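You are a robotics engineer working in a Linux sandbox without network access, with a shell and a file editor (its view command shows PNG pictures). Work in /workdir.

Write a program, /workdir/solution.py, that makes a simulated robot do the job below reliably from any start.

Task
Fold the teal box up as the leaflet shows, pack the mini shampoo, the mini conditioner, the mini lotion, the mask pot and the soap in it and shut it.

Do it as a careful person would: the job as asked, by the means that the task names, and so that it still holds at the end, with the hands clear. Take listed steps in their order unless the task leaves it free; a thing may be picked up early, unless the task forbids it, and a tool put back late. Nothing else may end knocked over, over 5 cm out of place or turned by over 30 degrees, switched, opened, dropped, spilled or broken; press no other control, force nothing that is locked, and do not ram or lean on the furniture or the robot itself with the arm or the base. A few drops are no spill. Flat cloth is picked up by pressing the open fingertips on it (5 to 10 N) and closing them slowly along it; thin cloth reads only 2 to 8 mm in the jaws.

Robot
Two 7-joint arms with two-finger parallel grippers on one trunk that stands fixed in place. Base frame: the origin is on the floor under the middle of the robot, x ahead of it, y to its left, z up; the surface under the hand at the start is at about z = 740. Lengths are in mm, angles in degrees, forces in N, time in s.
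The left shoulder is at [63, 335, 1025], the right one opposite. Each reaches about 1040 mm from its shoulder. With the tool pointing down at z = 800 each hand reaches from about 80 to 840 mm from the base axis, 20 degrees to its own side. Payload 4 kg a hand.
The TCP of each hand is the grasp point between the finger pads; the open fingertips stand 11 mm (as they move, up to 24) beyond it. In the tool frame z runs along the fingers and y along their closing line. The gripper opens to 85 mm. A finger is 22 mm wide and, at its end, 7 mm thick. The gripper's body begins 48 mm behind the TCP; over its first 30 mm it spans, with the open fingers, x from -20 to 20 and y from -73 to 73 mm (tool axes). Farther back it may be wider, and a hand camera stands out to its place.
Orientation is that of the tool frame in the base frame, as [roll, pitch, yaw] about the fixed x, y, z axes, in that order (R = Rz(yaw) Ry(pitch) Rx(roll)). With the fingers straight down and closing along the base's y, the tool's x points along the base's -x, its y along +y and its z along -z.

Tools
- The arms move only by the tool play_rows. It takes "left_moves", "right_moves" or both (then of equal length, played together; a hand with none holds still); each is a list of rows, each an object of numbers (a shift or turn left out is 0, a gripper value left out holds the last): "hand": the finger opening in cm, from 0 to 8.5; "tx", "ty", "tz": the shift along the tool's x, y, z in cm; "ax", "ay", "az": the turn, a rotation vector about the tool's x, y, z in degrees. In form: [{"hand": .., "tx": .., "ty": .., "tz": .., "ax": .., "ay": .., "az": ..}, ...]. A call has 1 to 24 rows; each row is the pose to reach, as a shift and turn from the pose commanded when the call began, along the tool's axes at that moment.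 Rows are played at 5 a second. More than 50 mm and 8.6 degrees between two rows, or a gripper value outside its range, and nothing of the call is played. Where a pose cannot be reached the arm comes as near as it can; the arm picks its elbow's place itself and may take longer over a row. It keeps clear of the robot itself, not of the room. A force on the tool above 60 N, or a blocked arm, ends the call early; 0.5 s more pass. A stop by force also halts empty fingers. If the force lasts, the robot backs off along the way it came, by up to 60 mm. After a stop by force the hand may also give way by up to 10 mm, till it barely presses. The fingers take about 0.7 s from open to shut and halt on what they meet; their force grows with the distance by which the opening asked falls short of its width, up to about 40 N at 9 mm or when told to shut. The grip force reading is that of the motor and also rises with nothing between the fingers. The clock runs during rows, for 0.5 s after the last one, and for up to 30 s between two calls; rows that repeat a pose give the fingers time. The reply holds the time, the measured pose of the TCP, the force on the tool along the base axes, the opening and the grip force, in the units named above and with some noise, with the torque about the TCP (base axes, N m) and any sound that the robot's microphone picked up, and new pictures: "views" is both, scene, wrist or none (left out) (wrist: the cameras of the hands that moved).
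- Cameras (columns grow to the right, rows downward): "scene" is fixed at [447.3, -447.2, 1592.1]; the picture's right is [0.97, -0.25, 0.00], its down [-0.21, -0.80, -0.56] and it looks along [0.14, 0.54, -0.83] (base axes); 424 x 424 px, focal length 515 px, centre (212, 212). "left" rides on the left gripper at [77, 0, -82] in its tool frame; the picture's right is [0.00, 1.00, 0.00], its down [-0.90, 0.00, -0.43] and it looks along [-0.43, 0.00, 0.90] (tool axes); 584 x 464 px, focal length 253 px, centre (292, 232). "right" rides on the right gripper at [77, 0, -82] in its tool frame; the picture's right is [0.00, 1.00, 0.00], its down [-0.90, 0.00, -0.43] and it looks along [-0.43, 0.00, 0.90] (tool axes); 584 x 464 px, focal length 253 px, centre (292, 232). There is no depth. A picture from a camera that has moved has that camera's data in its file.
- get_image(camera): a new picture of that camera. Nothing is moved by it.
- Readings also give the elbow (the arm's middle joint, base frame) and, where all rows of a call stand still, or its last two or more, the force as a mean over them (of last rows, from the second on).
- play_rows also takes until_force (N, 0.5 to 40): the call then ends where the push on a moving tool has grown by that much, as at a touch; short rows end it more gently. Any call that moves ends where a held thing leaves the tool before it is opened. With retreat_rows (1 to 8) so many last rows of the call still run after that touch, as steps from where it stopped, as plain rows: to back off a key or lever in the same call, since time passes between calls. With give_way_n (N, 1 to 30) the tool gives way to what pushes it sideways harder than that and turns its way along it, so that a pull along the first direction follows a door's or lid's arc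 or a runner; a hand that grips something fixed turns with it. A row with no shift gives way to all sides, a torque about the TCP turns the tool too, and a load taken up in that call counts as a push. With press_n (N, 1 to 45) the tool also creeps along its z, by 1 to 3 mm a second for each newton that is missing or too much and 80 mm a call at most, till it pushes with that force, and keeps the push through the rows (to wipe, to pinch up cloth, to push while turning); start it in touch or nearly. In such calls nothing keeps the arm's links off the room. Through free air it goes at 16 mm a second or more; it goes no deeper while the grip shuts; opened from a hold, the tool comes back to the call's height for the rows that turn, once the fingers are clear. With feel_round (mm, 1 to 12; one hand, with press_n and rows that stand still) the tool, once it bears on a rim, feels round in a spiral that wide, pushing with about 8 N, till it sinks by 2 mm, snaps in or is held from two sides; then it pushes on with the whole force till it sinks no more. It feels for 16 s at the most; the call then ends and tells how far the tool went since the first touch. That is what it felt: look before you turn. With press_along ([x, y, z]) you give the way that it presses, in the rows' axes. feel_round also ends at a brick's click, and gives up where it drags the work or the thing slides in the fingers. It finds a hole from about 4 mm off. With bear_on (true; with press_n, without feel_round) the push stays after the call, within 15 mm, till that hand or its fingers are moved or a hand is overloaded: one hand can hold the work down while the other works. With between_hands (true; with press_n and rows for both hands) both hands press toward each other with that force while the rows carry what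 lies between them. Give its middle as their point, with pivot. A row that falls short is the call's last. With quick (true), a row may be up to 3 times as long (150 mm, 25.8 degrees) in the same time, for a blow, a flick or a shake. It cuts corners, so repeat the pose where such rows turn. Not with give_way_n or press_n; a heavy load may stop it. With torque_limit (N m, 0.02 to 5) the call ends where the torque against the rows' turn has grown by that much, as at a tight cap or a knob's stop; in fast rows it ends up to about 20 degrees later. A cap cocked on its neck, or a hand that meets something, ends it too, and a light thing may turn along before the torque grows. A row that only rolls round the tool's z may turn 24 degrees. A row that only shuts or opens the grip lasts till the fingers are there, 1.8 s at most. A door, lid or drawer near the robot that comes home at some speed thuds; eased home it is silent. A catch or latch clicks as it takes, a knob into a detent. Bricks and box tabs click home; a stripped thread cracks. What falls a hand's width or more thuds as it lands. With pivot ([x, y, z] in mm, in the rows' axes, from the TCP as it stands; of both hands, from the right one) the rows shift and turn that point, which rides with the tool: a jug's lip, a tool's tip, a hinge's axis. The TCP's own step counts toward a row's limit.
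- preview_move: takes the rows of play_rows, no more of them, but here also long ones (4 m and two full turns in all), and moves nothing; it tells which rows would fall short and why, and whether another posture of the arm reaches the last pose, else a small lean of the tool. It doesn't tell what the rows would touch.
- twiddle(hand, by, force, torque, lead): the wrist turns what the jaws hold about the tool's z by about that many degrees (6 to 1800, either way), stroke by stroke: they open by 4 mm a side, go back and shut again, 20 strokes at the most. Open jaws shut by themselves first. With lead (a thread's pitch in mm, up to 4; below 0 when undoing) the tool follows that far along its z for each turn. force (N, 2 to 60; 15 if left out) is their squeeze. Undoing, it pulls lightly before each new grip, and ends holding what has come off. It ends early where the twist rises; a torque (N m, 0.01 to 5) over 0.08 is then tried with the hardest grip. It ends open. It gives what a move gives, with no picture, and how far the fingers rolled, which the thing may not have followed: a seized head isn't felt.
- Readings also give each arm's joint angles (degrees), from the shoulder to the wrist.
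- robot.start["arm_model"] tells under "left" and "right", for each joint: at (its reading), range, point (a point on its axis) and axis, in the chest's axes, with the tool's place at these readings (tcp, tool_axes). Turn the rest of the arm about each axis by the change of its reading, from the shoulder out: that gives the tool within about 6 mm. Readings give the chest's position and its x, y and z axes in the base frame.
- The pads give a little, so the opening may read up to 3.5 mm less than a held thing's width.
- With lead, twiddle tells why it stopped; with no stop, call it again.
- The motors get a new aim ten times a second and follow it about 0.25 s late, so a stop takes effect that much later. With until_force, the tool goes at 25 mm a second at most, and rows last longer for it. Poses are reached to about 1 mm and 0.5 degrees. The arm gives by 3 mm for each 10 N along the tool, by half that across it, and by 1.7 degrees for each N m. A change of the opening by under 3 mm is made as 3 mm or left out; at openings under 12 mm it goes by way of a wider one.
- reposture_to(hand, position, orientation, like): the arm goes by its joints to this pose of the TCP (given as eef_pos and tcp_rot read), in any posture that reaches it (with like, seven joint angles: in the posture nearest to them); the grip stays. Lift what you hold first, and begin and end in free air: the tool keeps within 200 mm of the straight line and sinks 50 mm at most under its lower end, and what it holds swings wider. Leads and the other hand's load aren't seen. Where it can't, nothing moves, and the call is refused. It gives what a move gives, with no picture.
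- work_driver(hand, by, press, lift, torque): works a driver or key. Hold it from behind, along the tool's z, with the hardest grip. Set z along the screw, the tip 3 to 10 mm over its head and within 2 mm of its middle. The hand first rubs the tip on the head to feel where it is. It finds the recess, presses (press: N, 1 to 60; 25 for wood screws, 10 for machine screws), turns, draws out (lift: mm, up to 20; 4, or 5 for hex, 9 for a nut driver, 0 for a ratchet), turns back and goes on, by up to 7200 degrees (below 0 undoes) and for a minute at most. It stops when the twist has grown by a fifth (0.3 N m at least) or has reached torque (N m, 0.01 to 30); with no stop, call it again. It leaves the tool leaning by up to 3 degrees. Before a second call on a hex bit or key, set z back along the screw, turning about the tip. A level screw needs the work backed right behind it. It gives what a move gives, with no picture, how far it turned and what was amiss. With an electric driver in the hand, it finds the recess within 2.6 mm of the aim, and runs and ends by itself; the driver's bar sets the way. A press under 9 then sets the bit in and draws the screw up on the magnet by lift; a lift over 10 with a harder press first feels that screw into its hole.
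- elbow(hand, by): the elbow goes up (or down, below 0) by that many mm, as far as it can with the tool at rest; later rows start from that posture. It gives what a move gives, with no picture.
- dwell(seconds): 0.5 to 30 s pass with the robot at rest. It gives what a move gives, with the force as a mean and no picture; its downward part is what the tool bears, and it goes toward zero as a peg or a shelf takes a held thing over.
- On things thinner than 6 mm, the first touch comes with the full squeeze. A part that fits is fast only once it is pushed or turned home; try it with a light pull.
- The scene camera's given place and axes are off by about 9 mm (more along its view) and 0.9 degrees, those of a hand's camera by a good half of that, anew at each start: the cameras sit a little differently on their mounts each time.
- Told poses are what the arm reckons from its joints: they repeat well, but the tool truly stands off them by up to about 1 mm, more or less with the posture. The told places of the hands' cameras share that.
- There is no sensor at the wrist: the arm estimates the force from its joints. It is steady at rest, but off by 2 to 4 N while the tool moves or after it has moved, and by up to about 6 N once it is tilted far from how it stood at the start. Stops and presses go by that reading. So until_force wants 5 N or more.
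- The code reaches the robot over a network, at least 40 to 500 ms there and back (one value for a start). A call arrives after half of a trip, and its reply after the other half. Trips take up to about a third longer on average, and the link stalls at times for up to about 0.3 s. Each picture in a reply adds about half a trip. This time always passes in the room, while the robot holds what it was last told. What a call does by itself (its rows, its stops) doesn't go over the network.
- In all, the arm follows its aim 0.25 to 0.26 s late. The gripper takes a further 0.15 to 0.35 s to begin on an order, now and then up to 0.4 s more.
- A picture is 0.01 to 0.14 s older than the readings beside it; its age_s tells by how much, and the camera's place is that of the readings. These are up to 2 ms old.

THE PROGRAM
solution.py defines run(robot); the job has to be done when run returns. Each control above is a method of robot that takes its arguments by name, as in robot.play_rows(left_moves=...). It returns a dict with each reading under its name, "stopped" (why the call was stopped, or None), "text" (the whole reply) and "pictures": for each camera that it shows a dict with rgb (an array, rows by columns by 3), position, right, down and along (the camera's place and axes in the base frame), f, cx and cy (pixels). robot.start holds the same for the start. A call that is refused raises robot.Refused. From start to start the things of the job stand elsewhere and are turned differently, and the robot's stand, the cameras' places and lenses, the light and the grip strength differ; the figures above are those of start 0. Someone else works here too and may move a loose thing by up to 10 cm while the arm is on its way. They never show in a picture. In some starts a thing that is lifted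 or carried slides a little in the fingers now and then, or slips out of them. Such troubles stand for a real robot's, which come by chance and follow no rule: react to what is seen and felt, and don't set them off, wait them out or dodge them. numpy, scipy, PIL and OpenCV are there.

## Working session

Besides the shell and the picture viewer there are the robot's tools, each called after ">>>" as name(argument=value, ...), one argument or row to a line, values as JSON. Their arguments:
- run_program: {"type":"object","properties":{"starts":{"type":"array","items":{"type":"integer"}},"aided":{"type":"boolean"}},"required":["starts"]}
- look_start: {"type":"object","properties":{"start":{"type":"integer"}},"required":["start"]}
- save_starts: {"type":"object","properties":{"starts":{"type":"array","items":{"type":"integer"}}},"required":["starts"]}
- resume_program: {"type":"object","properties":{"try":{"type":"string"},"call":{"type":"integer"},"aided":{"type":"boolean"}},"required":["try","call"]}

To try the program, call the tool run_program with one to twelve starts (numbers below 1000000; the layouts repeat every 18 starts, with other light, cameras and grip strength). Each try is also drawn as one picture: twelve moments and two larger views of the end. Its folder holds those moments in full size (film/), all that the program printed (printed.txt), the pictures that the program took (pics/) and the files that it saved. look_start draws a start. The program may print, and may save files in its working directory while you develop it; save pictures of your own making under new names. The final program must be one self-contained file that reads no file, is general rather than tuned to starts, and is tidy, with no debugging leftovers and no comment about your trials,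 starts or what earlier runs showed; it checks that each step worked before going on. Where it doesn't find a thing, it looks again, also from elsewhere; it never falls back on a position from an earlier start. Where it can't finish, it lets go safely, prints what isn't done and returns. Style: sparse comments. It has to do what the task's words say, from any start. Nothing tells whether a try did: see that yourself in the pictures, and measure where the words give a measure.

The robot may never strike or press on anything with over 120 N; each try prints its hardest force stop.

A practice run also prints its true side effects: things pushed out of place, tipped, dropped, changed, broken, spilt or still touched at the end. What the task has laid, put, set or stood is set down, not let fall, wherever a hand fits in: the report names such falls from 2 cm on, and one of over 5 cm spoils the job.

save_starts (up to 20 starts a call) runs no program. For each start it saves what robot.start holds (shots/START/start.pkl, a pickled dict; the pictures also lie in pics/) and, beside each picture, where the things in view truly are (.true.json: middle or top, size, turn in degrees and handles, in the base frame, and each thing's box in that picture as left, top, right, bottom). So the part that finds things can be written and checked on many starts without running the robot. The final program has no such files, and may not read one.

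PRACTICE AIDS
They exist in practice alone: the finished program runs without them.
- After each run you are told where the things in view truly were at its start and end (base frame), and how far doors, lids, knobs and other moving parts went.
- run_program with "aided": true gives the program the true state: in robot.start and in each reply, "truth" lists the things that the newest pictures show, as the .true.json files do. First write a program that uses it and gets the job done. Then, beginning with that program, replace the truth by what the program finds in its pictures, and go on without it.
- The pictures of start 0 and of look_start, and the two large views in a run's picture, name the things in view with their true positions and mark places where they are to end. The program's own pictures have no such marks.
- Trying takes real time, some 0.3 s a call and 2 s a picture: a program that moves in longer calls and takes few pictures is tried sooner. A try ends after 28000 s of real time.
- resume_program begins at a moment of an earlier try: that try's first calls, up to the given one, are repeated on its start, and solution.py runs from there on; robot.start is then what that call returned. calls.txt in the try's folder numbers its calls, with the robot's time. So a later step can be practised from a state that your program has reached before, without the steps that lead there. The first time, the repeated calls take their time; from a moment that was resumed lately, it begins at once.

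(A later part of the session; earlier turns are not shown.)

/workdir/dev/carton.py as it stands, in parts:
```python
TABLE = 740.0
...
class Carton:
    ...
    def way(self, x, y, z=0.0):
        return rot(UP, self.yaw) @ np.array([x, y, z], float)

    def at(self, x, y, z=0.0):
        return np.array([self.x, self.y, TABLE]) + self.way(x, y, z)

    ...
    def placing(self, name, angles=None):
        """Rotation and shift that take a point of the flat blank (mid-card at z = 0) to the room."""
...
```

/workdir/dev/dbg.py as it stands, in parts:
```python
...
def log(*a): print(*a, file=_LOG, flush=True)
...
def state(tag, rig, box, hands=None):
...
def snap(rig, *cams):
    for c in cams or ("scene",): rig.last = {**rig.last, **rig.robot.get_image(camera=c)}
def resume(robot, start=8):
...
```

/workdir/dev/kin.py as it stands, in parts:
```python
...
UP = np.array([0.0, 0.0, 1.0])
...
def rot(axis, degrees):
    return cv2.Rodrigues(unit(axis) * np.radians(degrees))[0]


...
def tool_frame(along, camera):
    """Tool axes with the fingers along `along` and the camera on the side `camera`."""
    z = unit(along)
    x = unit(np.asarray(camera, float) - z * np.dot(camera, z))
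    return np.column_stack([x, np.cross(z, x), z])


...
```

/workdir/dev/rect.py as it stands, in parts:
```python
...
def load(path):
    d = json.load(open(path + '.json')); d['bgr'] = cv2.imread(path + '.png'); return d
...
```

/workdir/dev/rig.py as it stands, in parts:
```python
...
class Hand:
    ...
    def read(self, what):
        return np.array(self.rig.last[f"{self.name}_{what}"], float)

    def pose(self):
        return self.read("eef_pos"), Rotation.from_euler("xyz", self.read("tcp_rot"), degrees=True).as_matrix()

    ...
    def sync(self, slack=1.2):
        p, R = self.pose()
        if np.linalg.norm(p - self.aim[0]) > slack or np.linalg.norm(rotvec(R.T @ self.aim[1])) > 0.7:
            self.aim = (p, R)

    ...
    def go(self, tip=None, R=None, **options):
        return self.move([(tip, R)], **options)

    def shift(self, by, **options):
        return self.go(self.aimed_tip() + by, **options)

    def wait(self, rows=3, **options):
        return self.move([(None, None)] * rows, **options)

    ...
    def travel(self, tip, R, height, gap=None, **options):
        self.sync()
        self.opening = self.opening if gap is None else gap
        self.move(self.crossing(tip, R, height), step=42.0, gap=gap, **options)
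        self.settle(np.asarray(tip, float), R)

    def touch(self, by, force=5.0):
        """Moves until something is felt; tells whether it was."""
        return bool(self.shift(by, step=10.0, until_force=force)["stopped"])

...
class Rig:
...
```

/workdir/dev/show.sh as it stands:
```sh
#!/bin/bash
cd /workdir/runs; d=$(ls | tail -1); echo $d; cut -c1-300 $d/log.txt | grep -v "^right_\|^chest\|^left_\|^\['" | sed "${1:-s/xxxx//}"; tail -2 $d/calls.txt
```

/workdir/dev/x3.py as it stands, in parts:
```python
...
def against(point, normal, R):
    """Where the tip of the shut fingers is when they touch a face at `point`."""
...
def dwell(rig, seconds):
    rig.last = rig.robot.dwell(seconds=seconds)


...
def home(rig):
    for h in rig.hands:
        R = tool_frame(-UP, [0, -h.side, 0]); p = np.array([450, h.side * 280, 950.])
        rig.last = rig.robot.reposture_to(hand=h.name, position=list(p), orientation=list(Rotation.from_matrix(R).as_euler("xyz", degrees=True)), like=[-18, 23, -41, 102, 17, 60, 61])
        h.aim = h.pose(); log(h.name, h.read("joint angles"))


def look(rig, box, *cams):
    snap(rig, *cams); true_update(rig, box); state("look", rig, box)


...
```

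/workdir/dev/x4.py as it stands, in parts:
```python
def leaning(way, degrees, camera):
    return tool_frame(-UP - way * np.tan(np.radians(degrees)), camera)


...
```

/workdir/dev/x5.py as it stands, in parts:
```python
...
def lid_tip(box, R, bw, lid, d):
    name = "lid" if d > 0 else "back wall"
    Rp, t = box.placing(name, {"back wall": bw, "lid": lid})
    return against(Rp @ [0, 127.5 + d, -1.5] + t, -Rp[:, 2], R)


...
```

```bash
cd /workdir/dev; cat >> x5.py <<'EOF'


def seat(rig, box, F):
    R = tool_frame(-UP, box.way(-1, 0))
    F.travel(box.at(0, -72.5, 64), R, TABLE + 100, gap=0)
    F.touch(-20 * UP); state("touch", rig, box, [F])
    F.wait(8, press_n=42); state("seat", rig, box, [F])
    F.shift(40 * UP); F.sync()


def shut(rig, box, F, K):
    back = box.way(0, 1)
    R = leaning(-back, 28, -back)
    corner = lambda y, z: against(box.at(0, y, z), -back, R)
    F.travel(corner(-90, 42), R, TABLE + 100, gap=0)
    F.go(corner(-78.5, 42), step=5); state("brace", rig, box)
    R = leaning(back, 45, back)
    d = 22
    p = lid_tip(box, R, 55, 5, d)
    K.travel(p + back * 150, R, TABLE + 200, gap=0)
    K.go(p + back * 50, step=20); state("near", rig, box)
    for bw, lid, lean, deep in ((55, 5, 45, 0), (70, 8, 45, 1), (85, 12, 45, 3), (90, 20, 45, 5), (90, 30, 45, 5), (90, 40, 40, 5), (90, 50, 32, 5), (90, 60, 24, 5), (90, 70, 16, 5), (90, 80, 8, 5), (90, 90, 0, 5)):
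        R = leaning(back, lean, back)
        n = box.placing("lid", {"back wall": bw, "lid": lid})[0][:, 2]
        K.go(lid_tip(box, R, bw, lid, d) + n * deep * 0.6 - back * deep * 0.6, R, step=8); state(str((bw, lid)), rig, box)
    look(rig, box, "left", "right", "scene")
    F.shift(-back * 20)
    R = leaning(-back, 25, -back)
    F.travel(box.at(0, -52, 95), R, TABLE + 110)
    F.touch(-50 * UP); state("touch", rig, box)
    F.touch(-50 * UP, 10); state("touch", rig, box)
    for f in (15, 25, 35):
        F.wait(6, press_n=f, press_along=list(R.T @ -UP), bear_on=True); state("press %d" % f, rig, box)
    K.shift(60 * UP + back * 30); state("K off", rig, box)
    F.shift(60 * UP); state("F off", rig, box)
    dwell(rig, 10); state("later", rig, box)
    look(rig, box, "left", "right", "scene")
EOF
cat > r.py <<'EOF'


def run(robot):
    rig, box = resume(robot)
    F, K = rig.left, rig.right
    seat(rig, box, F)
    shut(rig, box, F, K)
EOF
./mk.sh kin.py rig.py carton.py dbg.py x3.py x4.py x5.py r.py
```

```text
(no output)
```

>>> resume_program(
  try="030_start8",
  call=302,
  aided=true,
)

```text
start 8: the program crashed; ended at 534 s after 32 calls; force stops 1, the hardest at 66 N; side effects: gift pack front is still touched; gift pack lid is still touched; gift pack flap is still touched; gift pack does not stay where it was left; picture: runs/031_start8/film.png
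truly, at the start (base frame, mm): teal box middle [466.0, 74.0, 741.0], turned 177.0 degrees; mini shampoo middle [488.0, 313.0, 750.0], turned 100.0 degrees; teal box inside top [466.0, 72.0, 743.0], turned 177.0 degrees; mini conditioner middle [642.0, 406.0, 750.0], turned 118.0 degrees; mini lotion middle [642.0, -330.0, 750.0], turned 2.0 degrees; mask pot middle [451.0, 391.0, 751.0], turned 144.0 degrees; soap middle [347.0, -370.0, 750.0], turned -76.0 degrees; teal box left lid wing middle [587.0, -135.0, 741.0], turned to 0.0 degrees (shut 90.0, open 0.0); teal box lid middle [456.0, -125.0, 741.0], turned to 0.0 degrees (shut 90.0, open 0.0); teal box lid flap middle [451.0, -218.0, 741.0], turned to 0.0 degrees (shut 90.0, open 0.0); teal box inner wall middle [474.0, 233.0, 741.0], turned to -0.0 degrees (shut 90.0, open 0.0); teal box back wall middle [461.0, -29.0, 741.0], turned to -0.0 degrees (shut 90.0, open 0.0); teal box left back ear middle [603.0, -35.0, 741.0], turned to 0.0 degrees (shut 90.0, open 0.0); teal box wall top middle [473.0, 205.0, 741.0], turned to -0.0 degrees (shut 90.0, open 0.0); teal box front wall middle [471.0, 176.0, 741.0], turned to -0.0 degrees (shut 90.0, open 0.0); teal box right front ear middle [329.0, 183.0, 741.0], turned to -0.0 degrees (shut 90.0, open 0.0)
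truly, at the end (base frame, mm): teal box middle [456.0, 92.0, 770.0], turned 179.0 degrees; mini shampoo middle [488.0, 313.0, 750.0], turned 100.0 degrees; mini conditioner middle [642.0, 406.0, 750.0], turned 118.0 degrees; mini lotion middle [642.0, -330.0, 750.0], turned 2.0 degrees; mask pot middle [451.0, 391.0, 751.0], turned 144.0 degrees; soap middle [347.0, -370.0, 750.0], turned -76.0 degrees; teal box wall top middle [457.0, 140.0, 845.0], turned to 89.2 degrees (shut 90.0, open 0.0); teal box lid middle [455.0, 17.0, 859.0], turned to 32.4 degrees (shut 90.0, open 0.0); teal box front wall middle [457.0, 153.0, 823.0], turned to 90.6 degrees (shut 90.0, open 0.0); teal box back wall middle [454.0, 12.0, 765.0], turned to 91.0 degrees (shut 90.0, open 0.0); teal box lid flap middle [455.0, 32.0, 908.0], turned to 165.6 degrees (shut 90.0, open 0.0); teal box left back ear middle [544.0, 18.0, 769.0], turned to 101.9 degrees (shut 90.0, open 0.0); teal box right back ear middle [366.0, 22.0, 769.0], turned to 101.8 degrees (shut 90.0, open 0.0); teal box right lid wing middle [346.0, 38.0, 858.0], turned to 99.3 degrees (shut 90.0, open 0.0); teal box left lid wing middle [567.0, 34.0, 858.0], turned to 90.2 degrees (shut 90.0, open 0.0); teal box left side middle [573.0, 80.0, 794.0], turned to 89.2 degrees (shut 90.0, open 0.0)
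truly, parts that move: teal box left lid wing turns from 90 (shut) to 0 (open) degrees: 0 at the start, 0 to 97.8 on the way, 90.2 at the end; teal box lid turns from 90 (shut) to 0 (open) degrees: 0 at the start, -38.7 to 41.2 on the way, 32.4 at the end; teal box lid flap turns from 90 (shut) to 0 (open) degrees: 0 at the start, 0 to 167 on the way, 165.6 at the end; teal box inner wall turns from 90 (shut) to 0 (open) degrees: -0 at the start, -0 to 100.3 on the way, 89.4 at the end; teal box back wall turns from 90 (shut) to 0 (open) degrees: -0 at the start, -0 to 91.5 on the way, 91 at the end; teal box left back ear turns from 90 (shut) to 0 (open) degrees: 0 at the start, 0 to 116.9 on the way, 101.9 at the end; teal box wall top turns from 90 (shut) to 0 (open) degrees: -0 at the start, -0 to 90 on the way, 89.2 at the end; teal box front wall turns from 90 (shut) to 0 (open) degrees: -0 at the start, -0 to 90.6 on the way, 90.6 at the end
Traceback (most recent call last):
  File "solution.py", line 633, in run
    shut(rig, box, F, K)
    ~~~~^^^^^^^^^^^^^^^^
  File "solution.py", line 618, in shut
    F.travel(box.at(0, -52, 95), R, TABLE + 110)
    ~~~~~~~~^^^^^^^^^^^^^^^^^^^^^^^^^^^^^^^^^^^^
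  File "solution.py", line 187, in travel
    self.settle(np.asarray(tip, float), R)
    ~~~~~~~~~~~^^^^^^^^^^^^^^^^^^^^^^^^^^^
  File "solution.py", line 151, in settle
    raise Trouble(f"the {self.name} hand cannot reach {np.round(tip)}")
<run_path>.Trouble: the left hand cannot reach [458. 147. 835.]
```

```bash
/workdir/dev/show.sh 's/\(fw\|iw\|lfe\|rfe\|ls\|rs\|rbe\)=[0-9]* //g'
```

```text
031_start8
resume           t=493 box=[450.0, 78.0, 741.0],177.0,0 bw=35 lbe=84 lf=103 wt=79 |l [ 45.9 -15.7 121. ] F[-0.2  0.4 -3. ] |r [-111.6  338.2  182. ] F[-0.3  0.1  0.3]
touch            t=499 box=[450.0, 78.0, 741.0],177.0,0 bw=35 lbe=84 lf=103 wt=79 |l [ -0.4 -72.5  55.2] F[1.8 0.4 1.5]
seat             t=501 box=[450.0, 78.0, 741.0],177.0,0 bw=32 lbe=84 lf=103 wt=90 |l [ -0.6 -71.   53.6] F[13.5 -2.8 42.1]
brace            t=507 box=[450.0, 77.0, 741.0],177.0,0 bw=32 lbe=84 lf=103 wt=90 |l [  0.  -88.1  36. ] F[ 1.  -0.6 -0.4] |r [-111.5  338.3  181.9] F[-0.2  0.2  0.4]
near             t=516 box=[450.0, 78.0, 741.0],177.0,0 bw=37 lbe=85 llw=90 l=6 lf=103 rlw=99 wt=90 |l [  0.1 -88.4  36.1] F[ 0.8  0.  -0.3] |r [  0.8 174.2  52.5] F[-2.5  2.   2. ]
(55, 5)          t=518 box=[451.0, 83.0, 742.0],177.0,0 bw=54 lbe=87 llw=90 l=-3 lf=142 rlw=99 wt=90 |l [ -1.1 -91.9  36.4] F[ 0.8 -5.7  0.7] |r [ -1.3 127.5  53.8] F[-1.8  9.8  6.7]
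(70, 8)          t=520 box=[451.0, 83.0, 742.0],177.0,0 bw=74 lbe=88 l=-23 lf=143 rlw=99 wt=90 |l [ -1.1 -92.8  36.5] F[ 0.9 -7.   0.6] |r [ -0.7 109.7  61.7] F[-2.4  9.5  0.6]
(85, 12)         t=521 box=[452.0, 87.0, 742.0],177.0,0 bw=90 lbe=90 l=-39 lf=144 rlw=99 wt=90 |l [ -1.8 -96.4  36.3] F[  0.5 -12.4   0.9] |r [-1.6 91.2 64.2] F[-2.1 13.7  1. ]
(90, 20)         t=522 box=[454.0, 92.0, 741.0],177.0,0 bw=91 lbe=93 l=-38 lf=152 rlw=99 wt=90 |l [  -3.5 -101.4   36.2] F[  0.4 -19.5   0.9] |r [-3.6 85.  63. ] F[-1.8 21.4  4.1]
(90, 30)         t=522 box=[454.0, 93.0, 741.0],177.0,0 bw=91 lbe=101 l=-37 lf=161 rlw=99 wt=90 |l [  -3.7 -102.9   36. ] F[  0.6 -21.2   1.6] |r [-4.2 82.1 62.2] F[-2.7 23.4  5.8]
(90, 40)         t=524 box=[454.0, 94.0, 741.0],177.0,0 bw=91 lbe=109 l=-32 lf=163 rlw=99 wt=90 |l [  -3.9 -103.4   36.6] F[  1.1 -22.6   1.6] |r [-3.6 78.9 61.7] F[-2.5 24.6  5.5]
(90, 50)         t=524 box=[454.0, 94.0, 741.0],177.0,0 bw=91 lbe=110 l=-25 lf=163 rlw=99 wt=90 |l [  -4.  -103.7   36.6] F[  0.8 -22.8   1.3] |r [-3.4 76.5 62.4] F[-1.2 26.1  7. ]
(90, 60)         t=525 box=[455.0, 95.0, 741.0],177.0,0 bw=91 lbe=113 l=-17 lf=164 rlw=99 wt=90 |l [  -4.  -103.9   36.6] F[  1.  -23.3   1.4] |r [-3.7 74.4 64.6] F[ 1.8 27.6 14.6]
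(90, 70)         t=526 box=[455.0, 95.0, 741.0],177.0,0 bw=92 lbe=115 l=-9 lf=164 rlw=99 wt=90 |l [  -4.2 -104.1   36.3] F[  0.6 -23.6   1. ] |r [-4.1 72.1 66.5] F[ 2.7 31.4 22.3]
(90, 80)         t=527 box=[455.0, 95.0, 741.0],177.0,0 bw=92 lbe=117 l=-1 lf=165 rlw=99 wt=90 |l [  -4.3 -104.4   36.3] F[  0.3 -23.8   0.7] |r [-4.3 69.5 68.2] F[ 4.2 32.5 29.9]
(90, 90)         t=528 box=[455.0, 95.0, 741.0],177.0,0 bw=92 lbe=117 l=8 lf=166 rlw=99 wt=90 |l [  -4.4 -104.7   36.3] F[  0.3 -24.2   0.6] |r [-4.4 67.1 69.4] F[ 4.8 31.4 38.6]
look             t=528 box=[455.0, 95.0, 741.0],177.0,0 bw=92 lbe=117 llw=90 l=8 lf=166 rlw=99 wt=90 |l [ -0.3 -87.4  36.3] F[  0.3 -24.2   0.6] |r [-0.3 84.3 69.4] F[ 4.8 31.4 38.6]
STOP stopped in row 2 (left hand): the force on the tool passed its limit at 66 N (the readings are from after the stop); the commanded pose is now the measured one
333 533.1 s play_rows
334 534.1 s play_rows
```

```bash
cd /workdir/runs/031_start8; ls pics; python3 -c "
import cv2,glob,numpy as np
f=sorted(glob.glob('pics/*left.png'))[-1]; g=sorted(glob.glob('pics/*scene.png'))[-1]; h=sorted(glob.glob('pics/*right.png'))[-1]
a=cv2.imread(f); b=cv2.resize(cv2.imread(g)[100:330,100:330],(464,464),interpolation=cv2.INTER_CUBIC)
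cv2.imwrite('/tmp/v.png',np.hstack([a,b,cv2.imread(h)]))"
```

```text
354_scene.json
354_scene.png
356_left.json
356_left.png
357_right.json
357_right.png
358_scene.json
358_scene.png
380_left.json
380_left.png
381_right.json
381_right.png
382_scene.json
382_scene.png
```

View /tmp/v.png

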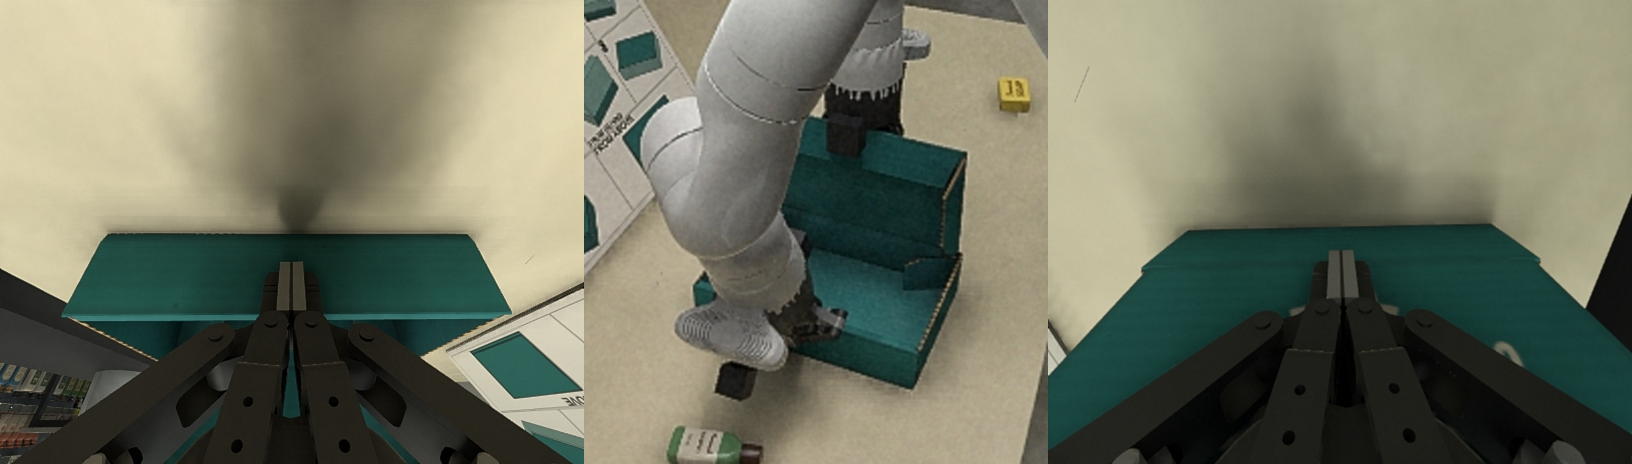

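```bash
cd /workdir/dev; cat > r.py <<'EOF'


def run(robot):
    rig = Rig(robot)
    F, K = rig.left, rig.right
    home(rig)
    cam = np.array([450, 200, 1000.0])
    R = tool_frame([0, -1, 0], [0, 0, 1]) @ rot([0, 1, 0], 25.5)
    p = cam - R @ [77, 0, -82]
    rig.last = robot.reposture_to(hand="left", position=list(p), orientation=list(Rotation.from_matrix(R).as_euler("xyz", degrees=True))); F.aim = F.pose()
    for c in ([1, 0, 0], [0, 1, 0], [0, -1, 0]):
        K.travel([450, -80, 860.0], tool_frame(-UP, c), 860, gap=0); snap(rig, "left")
        log(K.pose())
    K.travel([450, -80, 860.0], tool_frame(-UP, [0, -1, 0]), 860, gap=85); snap(rig, "left")
    K.travel([450, -80, 860.0], tool_frame(-UP, [0, -1, 0]), 860, gap=44); snap(rig, "left")
    K.travel([450, -80, 860.0], tool_frame(-UP, [1, 0, 0]), 860, gap=44); snap(rig, "left", "scene")
EOF
./mk.sh kin.py rig.py carton.py dbg.py x3.py x4.py x5.py r.py
```

```text
(no output)
```

>>> run_program(
  starts=[8],
  aided=true,
)

```text
start 8: the program crashed; ended at 11 s after 3 calls; force stops 0; side effects: none; picture: runs/032_start8/film.png
truly, at the start (base frame, mm): teal box middle [466.0, 74.0, 741.0], turned 177.0 degrees; mini shampoo middle [488.0, 313.0, 750.0], turned 100.0 degrees; teal box inside top [466.0, 72.0, 743.0], turned 177.0 degrees; mini conditioner middle [642.0, 406.0, 750.0], turned 118.0 degrees; mini lotion middle [642.0, -330.0, 750.0], turned 2.0 degrees; mask pot middle [451.0, 391.0, 751.0], turned 144.0 degrees; soap middle [347.0, -370.0, 750.0], turned -76.0 degrees; teal box left lid wing middle [587.0, -135.0, 741.0], turned to 0.0 degrees (shut 90.0, open 0.0); teal box lid middle [456.0, -125.0, 741.0], turned to 0.0 degrees (shut 90.0, open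 0.0); teal box lid flap middle [451.0, -218.0, 741.0], turned to 0.0 degrees (shut 90.0, open 0.0); teal box inner wall middle [474.0, 233.0, 741.0], turned to -0.0 degrees (shut 90.0, open 0.0); teal box back wall middle [461.0, -29.0, 741.0], turned to -0.0 degrees (shut 90.0, open 0.0); teal box left back ear middle [603.0, -35.0, 741.0], turned to 0.0 degrees (shut 90.0, open 0.0); teal box wall top middle [473.0, 205.0, 741.0], turned to -0.0 degrees (shut 90.0, open 0.0); teal box front wall middle [471.0, 176.0, 741.0], turned to -0.0 degrees (shut 90.0, open 0.0); teal box right front ear middle [329.0, 183.0, 741.0], turned to -0.0 degrees (shut 90.0, open 0.0)
truly, at the end (base frame, mm): teal box middle [466.0, 74.0, 741.0], turned 177.0 degrees; mini shampoo middle [488.0, 313.0, 750.0], turned 100.0 degrees; teal box inside top [466.0, 72.0, 743.0], turned 177.0 degrees; mini conditioner middle [642.0, 406.0, 750.0], turned 118.0 degrees; mini lotion middle [642.0, -330.0, 750.0], turned 2.0 degrees; mask pot middle [451.0, 391.0, 751.0], turned 144.0 degrees; soap middle [347.0, -370.0, 750.0], turned -76.0 degrees; teal box inner wall middle [474.0, 233.0, 741.0], turned to -0.0 degrees (shut 90.0, open 0.0); teal box lid flap middle [451.0, -218.0, 741.0], turned to 0.0 degrees (shut 90.0, open 0.0); teal box wall top middle [473.0, 205.0, 741.0], turned to -0.0 degrees (shut 90.0, open 0.0); teal box front wall middle [471.0, 176.0, 741.0], turned to -0.0 degrees (shut 90.0, open 0.0); teal box lid middle [456.0, -125.0, 741.0], turned to 0.0 degrees (shut 90.0, open 0.0); teal box right front ear middle [329.0, 183.0, 741.0], turned to -0.0 degrees (shut 90.0, open 0.0); teal box left front ear middle [613.0, 169.0, 741.0], turned to -0.0 degrees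 (shut 90.0, open 0.0); teal box left lid wing middle [587.0, -135.0, 741.0], turned to 0.0 degrees (shut 90.0, open 0.0); teal box right lid wing middle [324.0, -122.0, 741.0], turned to 0.0 degrees (shut 90.0, open 0.0)
truly, parts that move: teal box left lid wing turns from 90 (shut) to 0 (open) degrees: 0 at the start, 0 to 0 on the way, 0 at the end; teal box lid turns from 90 (shut) to 0 (open) degrees: 0 at the start, 0 to 0 on the way, 0 at the end; teal box lid flap turns from 90 (shut) to 0 (open) degrees: 0 at the start, 0 to 0 on the way, 0 at the end; teal box inner wall turns from 90 (shut) to 0 (open) degrees: -0 at the start, -0 to -0 on the way, -0 at the end; teal box back wall turns from 90 (shut) to 0 (open) degrees: -0 at the start, -0 to -0 on the way, -0 at the end; teal box left back ear turns from 90 (shut) to 0 (open) degrees: 0 at the start, 0 to 0 on the way, 0 at the end; teal box wall top turns from 90 (shut) to 0 (open) degrees: -0 at the start, -0 to -0 on the way, -0 at the end; teal box front wall turns from 90 (shut) to 0 (open) degrees: -0 at the start, -0 to -0 on the way, -0 at the end
Traceback (most recent call last):
  File "solution.py", line 636, in run
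    rig.last = robot.reposture_to(hand="left", position=list(p), orientation=list(Rotation.from_matrix(R).as_euler("xyz", degrees=True))); F.aim = F.pose()
               ~~~~~~~~~~~~~~~~~~^^^^^^^^^^^^^^^^^^^^^^^^^^^^^^^^^^^^^^^^^^^^^^^^^^^^^^^^^^^^^^^^^^^^^^^^^^^^^^^^^^^^^^^^^^^^^^^^^^^^^^^^
Refused: it found no way there; nothing moved
```

```bash
cd /workdir/runs; d=$(ls | tail -1); cd $d; cat log.txt; ls pics; python3 -c "
import cv2,glob,numpy as np
f=sorted(glob.glob('pics/*left.png'))[1:]
ims=[cv2.resize(cv2.imread(x)[130:400,180:410],None,fx=2.2,fy=2.2,interpolation=cv2.INTER_CUBIC) for x in f]
cv2.imwrite('/tmp/v.png',np.vstack([np.hstack(ims[:3]),np.hstack(ims[3:6])]))"
```

```text
left [-22.3  22.5 -39.6 103.3  16.1  60.2  66.6]
right [-22.1  22.2 -39.4 103.7  16.1  59.6  66.4]
000_left.json
000_left.png
000_right.json
000_right.png
000_scene.json
000_scene.pngTraceback (most recent call last):
  File "<string>", line 5, in <module>
    cv2.imwrite('/tmp/v.png',np.vstack([np.hstack(ims[:3]),np.hstack(ims[3:6])]))
                                        ~~~~~~~~~^^^^^^^^^
    return _nx.concatenate(arrs, 1, dtype=dtype, casting=casting)
           ~~~~~~~~~~~~~~~^^^^^^^^^^^^^^^^^^^^^^^^^^^^^^^^^^^^^^^
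ValueError: need at least one array to concatenate
```

View /tmp/v.png

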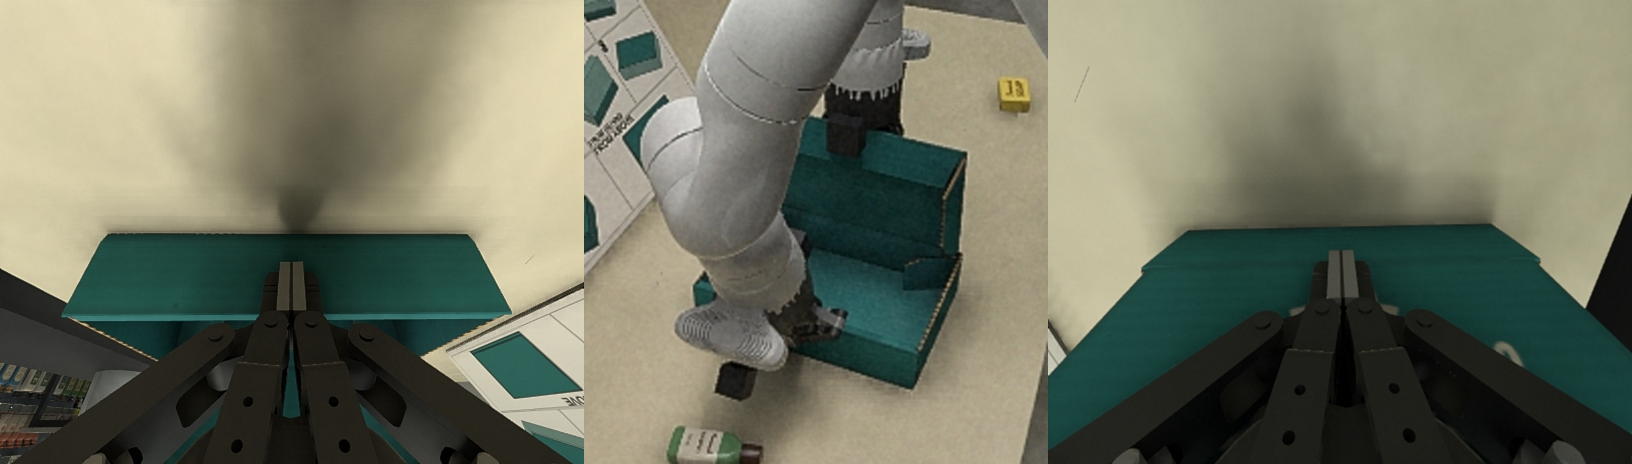

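```bash
cd /workdir/dev; cat > r.py <<'EOF'


def run(robot):
    rig = Rig(robot)
    F, K = rig.left, rig.right
    home(rig)
    F.travel([450, 150, 830.0], leaning(np.array([0, 1.0, 0]), 62, UP), 900, gap=85)
    F.travel([450, 150, 830.0], leaning(np.array([0, 1.0, 0]), 80, UP), 830, gap=85)
    for c, g in (([1, 0, 0], 0), ([0, 1, 0], 0), ([0, -1, 0], 0), ([0, -1, 0], 85), ([1, 0, 0], 85), ([0, -1, 0], 44)):
        K.travel([450, -60, 790.0], tool_frame(-UP, c), 790, gap=g); K.wait(4); snap(rig, "left")
        log(K.pose())
EOF
./mk.sh kin.py rig.py carton.py dbg.py x3.py x4.py x5.py r.py
```

```text
(no output)
```

>>> run_program(
  starts=[8],
  aided=true,
)

```text
start 8: the program ran to its end; ended at 43 s after 22 calls; force stops 0; side effects: none; picture: runs/033_start8/film.png
truly, at the start (base frame, mm): teal box middle [466.0, 74.0, 741.0], turned 177.0 degrees; mini shampoo middle [488.0, 313.0, 750.0], turned 100.0 degrees; teal box inside top [466.0, 72.0, 743.0], turned 177.0 degrees; mini conditioner middle [642.0, 406.0, 750.0], turned 118.0 degrees; mini lotion middle [642.0, -330.0, 750.0], turned 2.0 degrees; mask pot middle [451.0, 391.0, 751.0], turned 144.0 degrees; soap middle [347.0, -370.0, 750.0], turned -76.0 degrees; teal box left lid wing middle [587.0, -135.0, 741.0], turned to 0.0 degrees (shut 90.0, open 0.0); teal box lid middle [456.0, -125.0, 741.0], turned to 0.0 degrees (shut 90.0, open 0.0); teal box lid flap middle [451.0, -218.0, 741.0], turned to 0.0 degrees (shut 90.0, open 0.0); teal box inner wall middle [474.0, 233.0, 741.0], turned to -0.0 degrees (shut 90.0, open 0.0); teal box back wall middle [461.0, -29.0, 741.0], turned to -0.0 degrees (shut 90.0, open 0.0); teal box left back ear middle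 [603.0, -35.0, 741.0], turned to 0.0 degrees (shut 90.0, open 0.0); teal box wall top middle [473.0, 205.0, 741.0], turned to -0.0 degrees (shut 90.0, open 0.0); teal box front wall middle [471.0, 176.0, 741.0], turned to -0.0 degrees (shut 90.0, open 0.0); teal box right front ear middle [329.0, 183.0, 741.0], turned to -0.0 degrees (shut 90.0, open 0.0)
truly, at the end (base frame, mm): teal box middle [466.0, 74.0, 741.0], turned 177.0 degrees; mini shampoo middle [488.0, 313.0, 750.0], turned 100.0 degrees; teal box inside top [466.0, 72.0, 743.0], turned 177.0 degrees; mini conditioner middle [642.0, 406.0, 750.0], turned 118.0 degrees; mini lotion middle [642.0, -330.0, 750.0], turned 2.0 degrees; mask pot middle [451.0, 391.0, 751.0], turned 144.0 degrees; soap middle [347.0, -370.0, 750.0], turned -76.0 degrees; teal box back wall middle [461.0, -29.0, 741.0], turned to -0.0 degrees (shut 90.0, open 0.0); teal box front wall middle [471.0, 176.0, 741.0], turned to -0.0 degrees (shut 90.0, open 0.0); teal box lid middle [456.0, -125.0, 741.0], turned to 0.0 degrees (shut 90.0, open 0.0); teal box wall top middle [473.0, 205.0, 741.0], turned to -0.0 degrees (shut 90.0, open 0.0); teal box inner wall middle [474.0, 233.0, 741.0], turned to -0.0 degrees (shut 90.0, open 0.0); teal box right front ear middle [329.0, 183.0, 741.0], turned to -0.0 degrees (shut 90.0, open 0.0); teal box right back ear middle [319.0, -21.0, 741.0], turned to 0.0 degrees (shut 90.0, open 0.0); teal box right lid wing middle [324.0, -122.0, 741.0], turned to 0.0 degrees (shut 90.0, open 0.0); teal box left back ear middle [603.0, -35.0, 741.0], turned to 0.0 degrees (shut 90.0, open 0.0)
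truly, parts that move: teal box left lid wing turns from 90 (shut) to 0 (open) degrees: 0 at the start, 0 to 0 on the way, 0 at the end; teal box lid turns from 90 (shut) to 0 (open) degrees: 0 at the start, 0 to 0 on the way, 0 at the end; teal box lid flap turns from 90 (shut) to 0 (open) degrees: 0 at the start, 0 to 0 on the way, 0 at the end; teal box inner wall turns from 90 (shut) to 0 (open) degrees: -0 at the start, -0 to -0 on the way, -0 at the end; teal box back wall turns from 90 (shut) to 0 (open) degrees: -0 at the start, -0 to -0 on the way, -0 at the end; teal box left back ear turns from 90 (shut) to 0 (open) degrees: 0 at the start, 0 to 0 on the way, 0 at the end; teal box wall top turns from 90 (shut) to 0 (open) degrees: -0 at the start, -0 to -0 on the way, -0 at the end; teal box front wall turns from 90 (shut) to 0 (open) degrees: -0 at the start, -0 to -0 on the way, -0 at the end
```

```bash
cd /workdir/runs; d=$(ls | tail -1); cd $d; ls pics; python3 -c "
import cv2,glob,numpy as np
f=sorted(glob.glob('pics/*left.png'))[1:]
ims=[cv2.resize(cv2.imread(x)[0:300,180:410],None,fx=2,fy=2,interpolation=cv2.INTER_CUBIC) for x in f]
cv2.imwrite('/tmp/v.png',np.vstack([np.hstack(ims[:3]),np.hstack(ims[3:6])]))"
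```

```text
000_left.json
000_left.png
000_right.json
000_right.png
000_scene.json
000_scene.png
010_left.json
010_left.png
013_left.json
013_left.png
017_left.json
017_left.png
020_left.json
020_left.png
024_left.json
024_left.png
028_left.json
028_left.png
```

View /tmp/v.png

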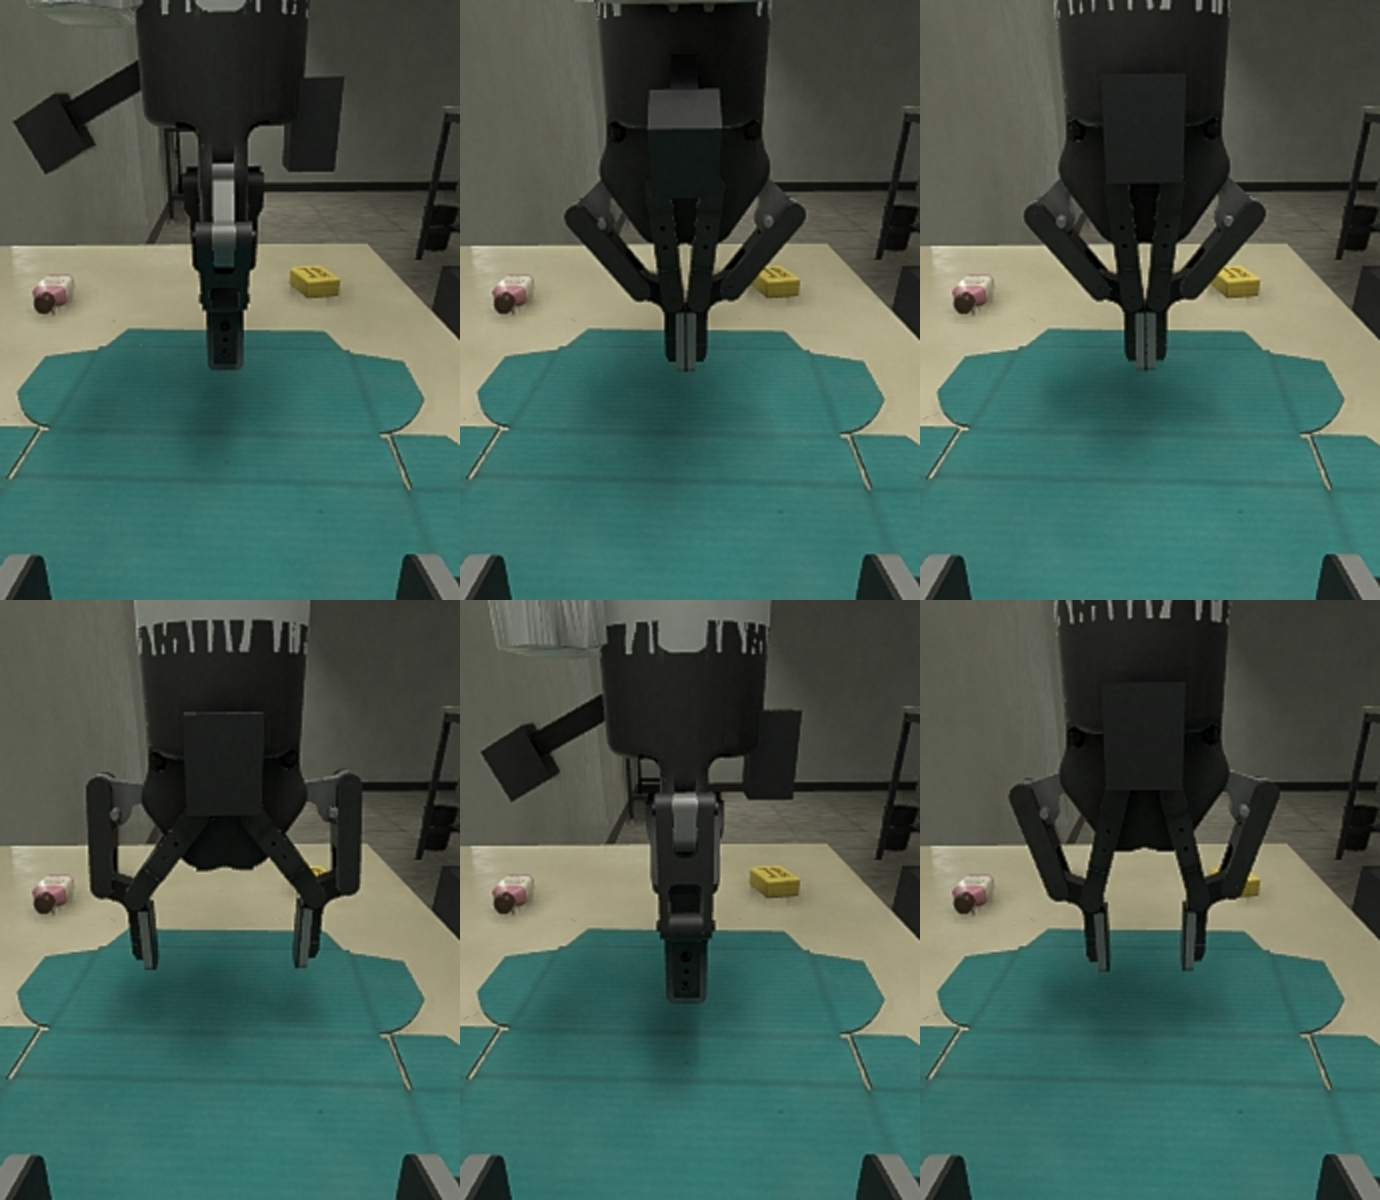

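```bash
cd /workdir/runs/033_start8; python3 -c "
import json,numpy as np
def bp(f,pts,y0,ox):
    c=json.load(open(f)); P=np.array(c['position']);
    for n,(u,v) in pts.items():
        u=(u-ox)/2+180; v=v/2
        d=np.array(c['right'])*(u-c['cx'])/c['f']+np.array(c['down'])*(v-c['cy'])/c['f']+np.array(c['along'])
        p=P+d*(y0-P[1])/d[1]; print(n,np.round(p-[450,-60,790],0))
bp('pics/010_left.json',{'tip':(225,370)},-48,0)
bp('pics/010_left.json',{'cam out':(13,122),'cam low':(47,173),'cam in':(94,144),'cam top':(62,92),'blk low out':(335,171),'blk low in':(283,170),'blk top':(344,77)},-45,0)
bp('pics/010_left.json',{'body low':(150,120),'body r':(297,120),'white':(30,20),'wrist':(138,5)},-60,0)
bp('pics/017_left.json',{'blk':(1103,73),'blk2':(1184,183)},-60+55,920)
bp('pics/017_left.json',{'kn':(1023,215),'kn2':(1266,215),'j':(1100,300)},-60+15,920)
"
```

```text
tip [-1. 12.  3.]
cam out [ 94.  15. 125.]
cam low [ 83.  15. 105.]
cam in [ 59.  15. 117.]
cam top [ 70.  15. 136.]
blk low out [-52.  15. 106.]
blk low in [-28.  15. 106.]
blk top [-52.  15. 141.]
body low [ 34.   0. 125.]
body r [-35.   0. 125.]
white [ 83.   0. 161.]
wrist [ 36.   0. 166.]
blk [ 15.  55. 141.]
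blk2 [-16.  55. 106.]
kn [59. 15. 87.]
kn2 [-60.  15.  87.]
j [23. 15. 46.]
```

```bash
cd /workdir/dev; grep -n "" ../runs/031_start8/calls.txt | sed -n 303,316p; python3 - <<'EOF'
s=open('x5.py').read()
i=s.index('def shut(')
s=s[:i]+'''def shut(rig, box, F, K):
    back = box.way(0, 1)
    R = leaning(-back, 28, -back)
    corner = lambda y, z: against(box.at(0, y, z), -back, R)
    F.travel(corner(-90, 42), R, TABLE + 100, gap=0)
    F.go(corner(-78.5, 42), step=5); state("brace", rig, box)
    R = leaning(back, 55, back)
    p = lid_tip(box, R, 22, 0, 118)
    K.travel(p + back * 50, R, TABLE + 200, gap=0)
    for bw, lid, d, lean, deep in ((22, 0, 118, 55, 0), (35, 3, 118, 55, 0), (45, 6, 118, 50, 0), (55, 15, 118, 45, 0), (62, 22, 105, 45, 0), (68, 20, 80, 45, 1), (78, 15, 45, 45, 3), (88, 12, 20, 45, 7),
                                   (90, 20, 18, 45, 11), (90, 30, 18, 45, 11), (90, 40, 18, 45, 11), (90, 50, 18, 40, 11), (90, 60, 18, 30, 10), (90, 70, 18, 20, 9), (90, 80, 18, 10, 8), (90, 90, 18, 0, 8)):
        R = leaning(back, lean, back)
        K.go(lid_tip(box, R, bw, lid, d) - back * deep - UP * 5 * np.sin(np.radians(max(bw + lid - 90, 0))), R, step=8); state(str((bw, lid, d)), rig, box)
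    look(rig, box, "left", "right", "scene")
EOF
cat > r.py <<'EOF'


def run(robot):
    rig, box = resume(robot)
    F, K = rig.left, rig.right
    F.shift(40 * UP)
    shut(rig, box, F, K)
EOF
sed -i 's/^cat > r.py.*//' x5.py; echo "'''" > /dev/null; tail -3 x5.py
```

```text
303:303 493.4 s dwell
304:304 493.6 s get_image
305:305 493.7 s get_image
306:306 493.9 s get_image
307:307 497.3 s play_rows
308:308 498.7 s play_rows
309:309 500.9 s play_rows
310:310 501.7 s play_rows
311:311 505.5 s play_rows
312:312 506.7 s play_rows
313:313 512.9 s play_rows
314:314 514.5 s play_rows
315:315 516.2 s play_rows
316:316 518.2 s play_rows
    F.shift(60 * UP); state("F off", rig, box)
    dwell(rig, 10); state("later", rig, box)
    look(rig, box, "left", "right", "scene")  File "<stdin>", line 3
    s=s[:i]+'''def shut(rig, box, F, K):
            ^
SyntaxError: unterminated triple-quoted string literal (detected at line 16)
```

```bash
cd /workdir/dev; python3 - <<'EOF'
s=open('x5.py').read()
open('x5.py','w').write(s[:s.index('def shut(')])
EOF
cat > x6.py <<'EOF'


def shut(rig, box, F, K):
    back = box.way(0, 1)
    R = leaning(-back, 28, -back)
    corner = lambda y, z: against(box.at(0, y, z), -back, R)
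    F.travel(corner(-90, 42), R, TABLE + 100, gap=0)
    F.go(corner(-78.5, 42), step=5); state("brace", rig, box)
    R = leaning(back, 55, back)
    p = lid_tip(box, R, 22, 0, 118)
    K.travel(p + back * 50, R, TABLE + 200, gap=0)
    for bw, lid, d, lean, deep in ((22, 0, 118, 55, 0), (35, 3, 118, 55, 0), (45, 6, 118, 50, 0), (55, 15, 118, 45, 0), (62, 22, 105, 45, 0), (68, 20, 80, 45, 1), (78, 15, 45, 45, 3), (88, 12, 20, 45, 7),
                                   (90, 20, 18, 45, 11), (90, 30, 18, 45, 11), (90, 40, 18, 45, 11), (90, 50, 18, 40, 11), (90, 60, 18, 30, 10), (90, 70, 18, 20, 9), (90, 80, 18, 10, 8), (90, 90, 18, 0, 8)):
        R = leaning(back, lean, back)
        K.go(lid_tip(box, R, bw, lid, d) - back * deep - UP * 5 * np.sin(np.radians(max(bw + lid - 90, 0))), R, step=8); state(str((bw, lid, d)), rig, box)
    look(rig, box, "left", "right", "scene")
EOF
./mk.sh kin.py rig.py carton.py dbg.py x3.py x4.py x5.py x6.py r.py; cat r.py
```

```text
def run(robot):
    rig, box = resume(robot)
    F, K = rig.left, rig.right
    F.shift(40 * UP)
    shut(rig, box, F, K)
```

>>> resume_program(
  try="031_start8",
  call=310,
  aided=true,
)

```text
start 8: the program ran to its end; ended at 539 s after 28 calls; force stops 0; side effects: gift pack front is still touched; gift pack lid is still touched; picture: runs/034_start8/film.png
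truly, at the start (base frame, mm): teal box middle [466.0, 74.0, 741.0], turned 177.0 degrees; mini shampoo middle [488.0, 313.0, 750.0], turned 100.0 degrees; teal box inside top [466.0, 72.0, 743.0], turned 177.0 degrees; mini conditioner middle [642.0, 406.0, 750.0], turned 118.0 degrees; mini lotion middle [642.0, -330.0, 750.0], turned 2.0 degrees; mask pot middle [451.0, 391.0, 751.0], turned 144.0 degrees; soap middle [347.0, -370.0, 750.0], turned -76.0 degrees; teal box left lid wing middle [587.0, -135.0, 741.0], turned to 0.0 degrees (shut 90.0, open 0.0); teal box lid middle [456.0, -125.0, 741.0], turned to 0.0 degrees (shut 90.0, open 0.0); teal box lid flap middle [451.0, -218.0, 741.0], turned to 0.0 degrees (shut 90.0, open 0.0); teal box inner wall middle [474.0, 233.0, 741.0], turned to -0.0 degrees (shut 90.0, open 0.0); teal box back wall middle [461.0, -29.0, 741.0], turned to -0.0 degrees (shut 90.0, open 0.0); teal box left back ear middle [603.0, -35.0, 741.0], turned to 0.0 degrees (shut 90.0, open 0.0); teal box wall top middle [473.0, 205.0, 741.0], turned to -0.0 degrees (shut 90.0, open 0.0); teal box front wall middle [471.0, 176.0, 741.0], turned to -0.0 degrees (shut 90.0, open 0.0); teal box right front ear middle [329.0, 183.0, 741.0], turned to -0.0 degrees (shut 90.0, open 0.0)
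truly, at the end (base frame, mm): teal box middle [451.0, 82.0, 741.0], turned 177.0 degrees; mini shampoo middle [488.0, 313.0, 750.0], turned 100.0 degrees; mini conditioner middle [642.0, 406.0, 750.0], turned 118.0 degrees; mask pot middle [451.0, 391.0, 751.0], turned 144.0 degrees; soap middle [347.0, -370.0, 750.0], turned -76.0 degrees; teal box wall top middle [455.0, 155.0, 792.0], turned to 89.8 degrees (shut 90.0, open 0.0); teal box front wall middle [455.0, 159.0, 767.0], turned to 90.5 degrees (shut 90.0, open 0.0); teal box lid flap middle [454.0, 145.0, 773.0], turned to 102.6 degrees (shut 90.0, open 0.0); teal box back wall middle [447.0, 6.0, 767.0], turned to 90.5 degrees (shut 90.0, open 0.0); teal box lid middle [451.0, 78.0, 793.0], turned to 89.1 degrees (shut 90.0, open 0.0); teal box right lid wing middle [342.0, 87.0, 774.0], turned to 99.2 degrees (shut 90.0, open 0.0); teal box left lid wing middle [563.0, 75.0, 773.0], turned to 90.2 degrees (shut 90.0, open 0.0); teal box left side middle [568.0, 76.0, 767.0], turned to 89.2 degrees (shut 90.0, open 0.0); teal box right side middle [334.0, 88.0, 767.0], turned to 89.2 degrees (shut 90.0, open 0.0); leaflet middle [811.0, 33.0, 873.0], turned -92.0 degrees
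truly, parts that move: teal box left lid wing turns from 90 (shut) to 0 (open) degrees: 0 at the start, 0 to 90.2 on the way, 90.2 at the end; teal box lid turns from 90 (shut) to 0 (open) degrees: 0 at the start, 0 to 89.1 on the way, 89.1 at the end; teal box lid flap turns from 90 (shut) to 0 (open) degrees: 0 at the start, 0 to 102.8 on the way, 102.6 at the end; teal box inner wall turns from 90 (shut) to 0 (open) degrees: -0 at the start, -0 to 100.3 on the way, 89.4 at the end; teal box back wall turns from 90 (shut) to 0 (open) degrees: -0 at the start, -0 to 90.7 on the way, 90.5 at the end; teal box left back ear turns from 90 (shut) to 0 (open) degrees: 0 at the start, 0 to 94 on the way, 90.1 at the end; teal box wall top turns from 90 (shut) to 0 (open) degrees: -0 at the start, -0 to 90 on the way, 89.8 at the end; teal box front wall turns from 90 (shut) to 0 (open) degrees: -0 at the start, -0 to 90.5 on the way, 90.5 at the end
```

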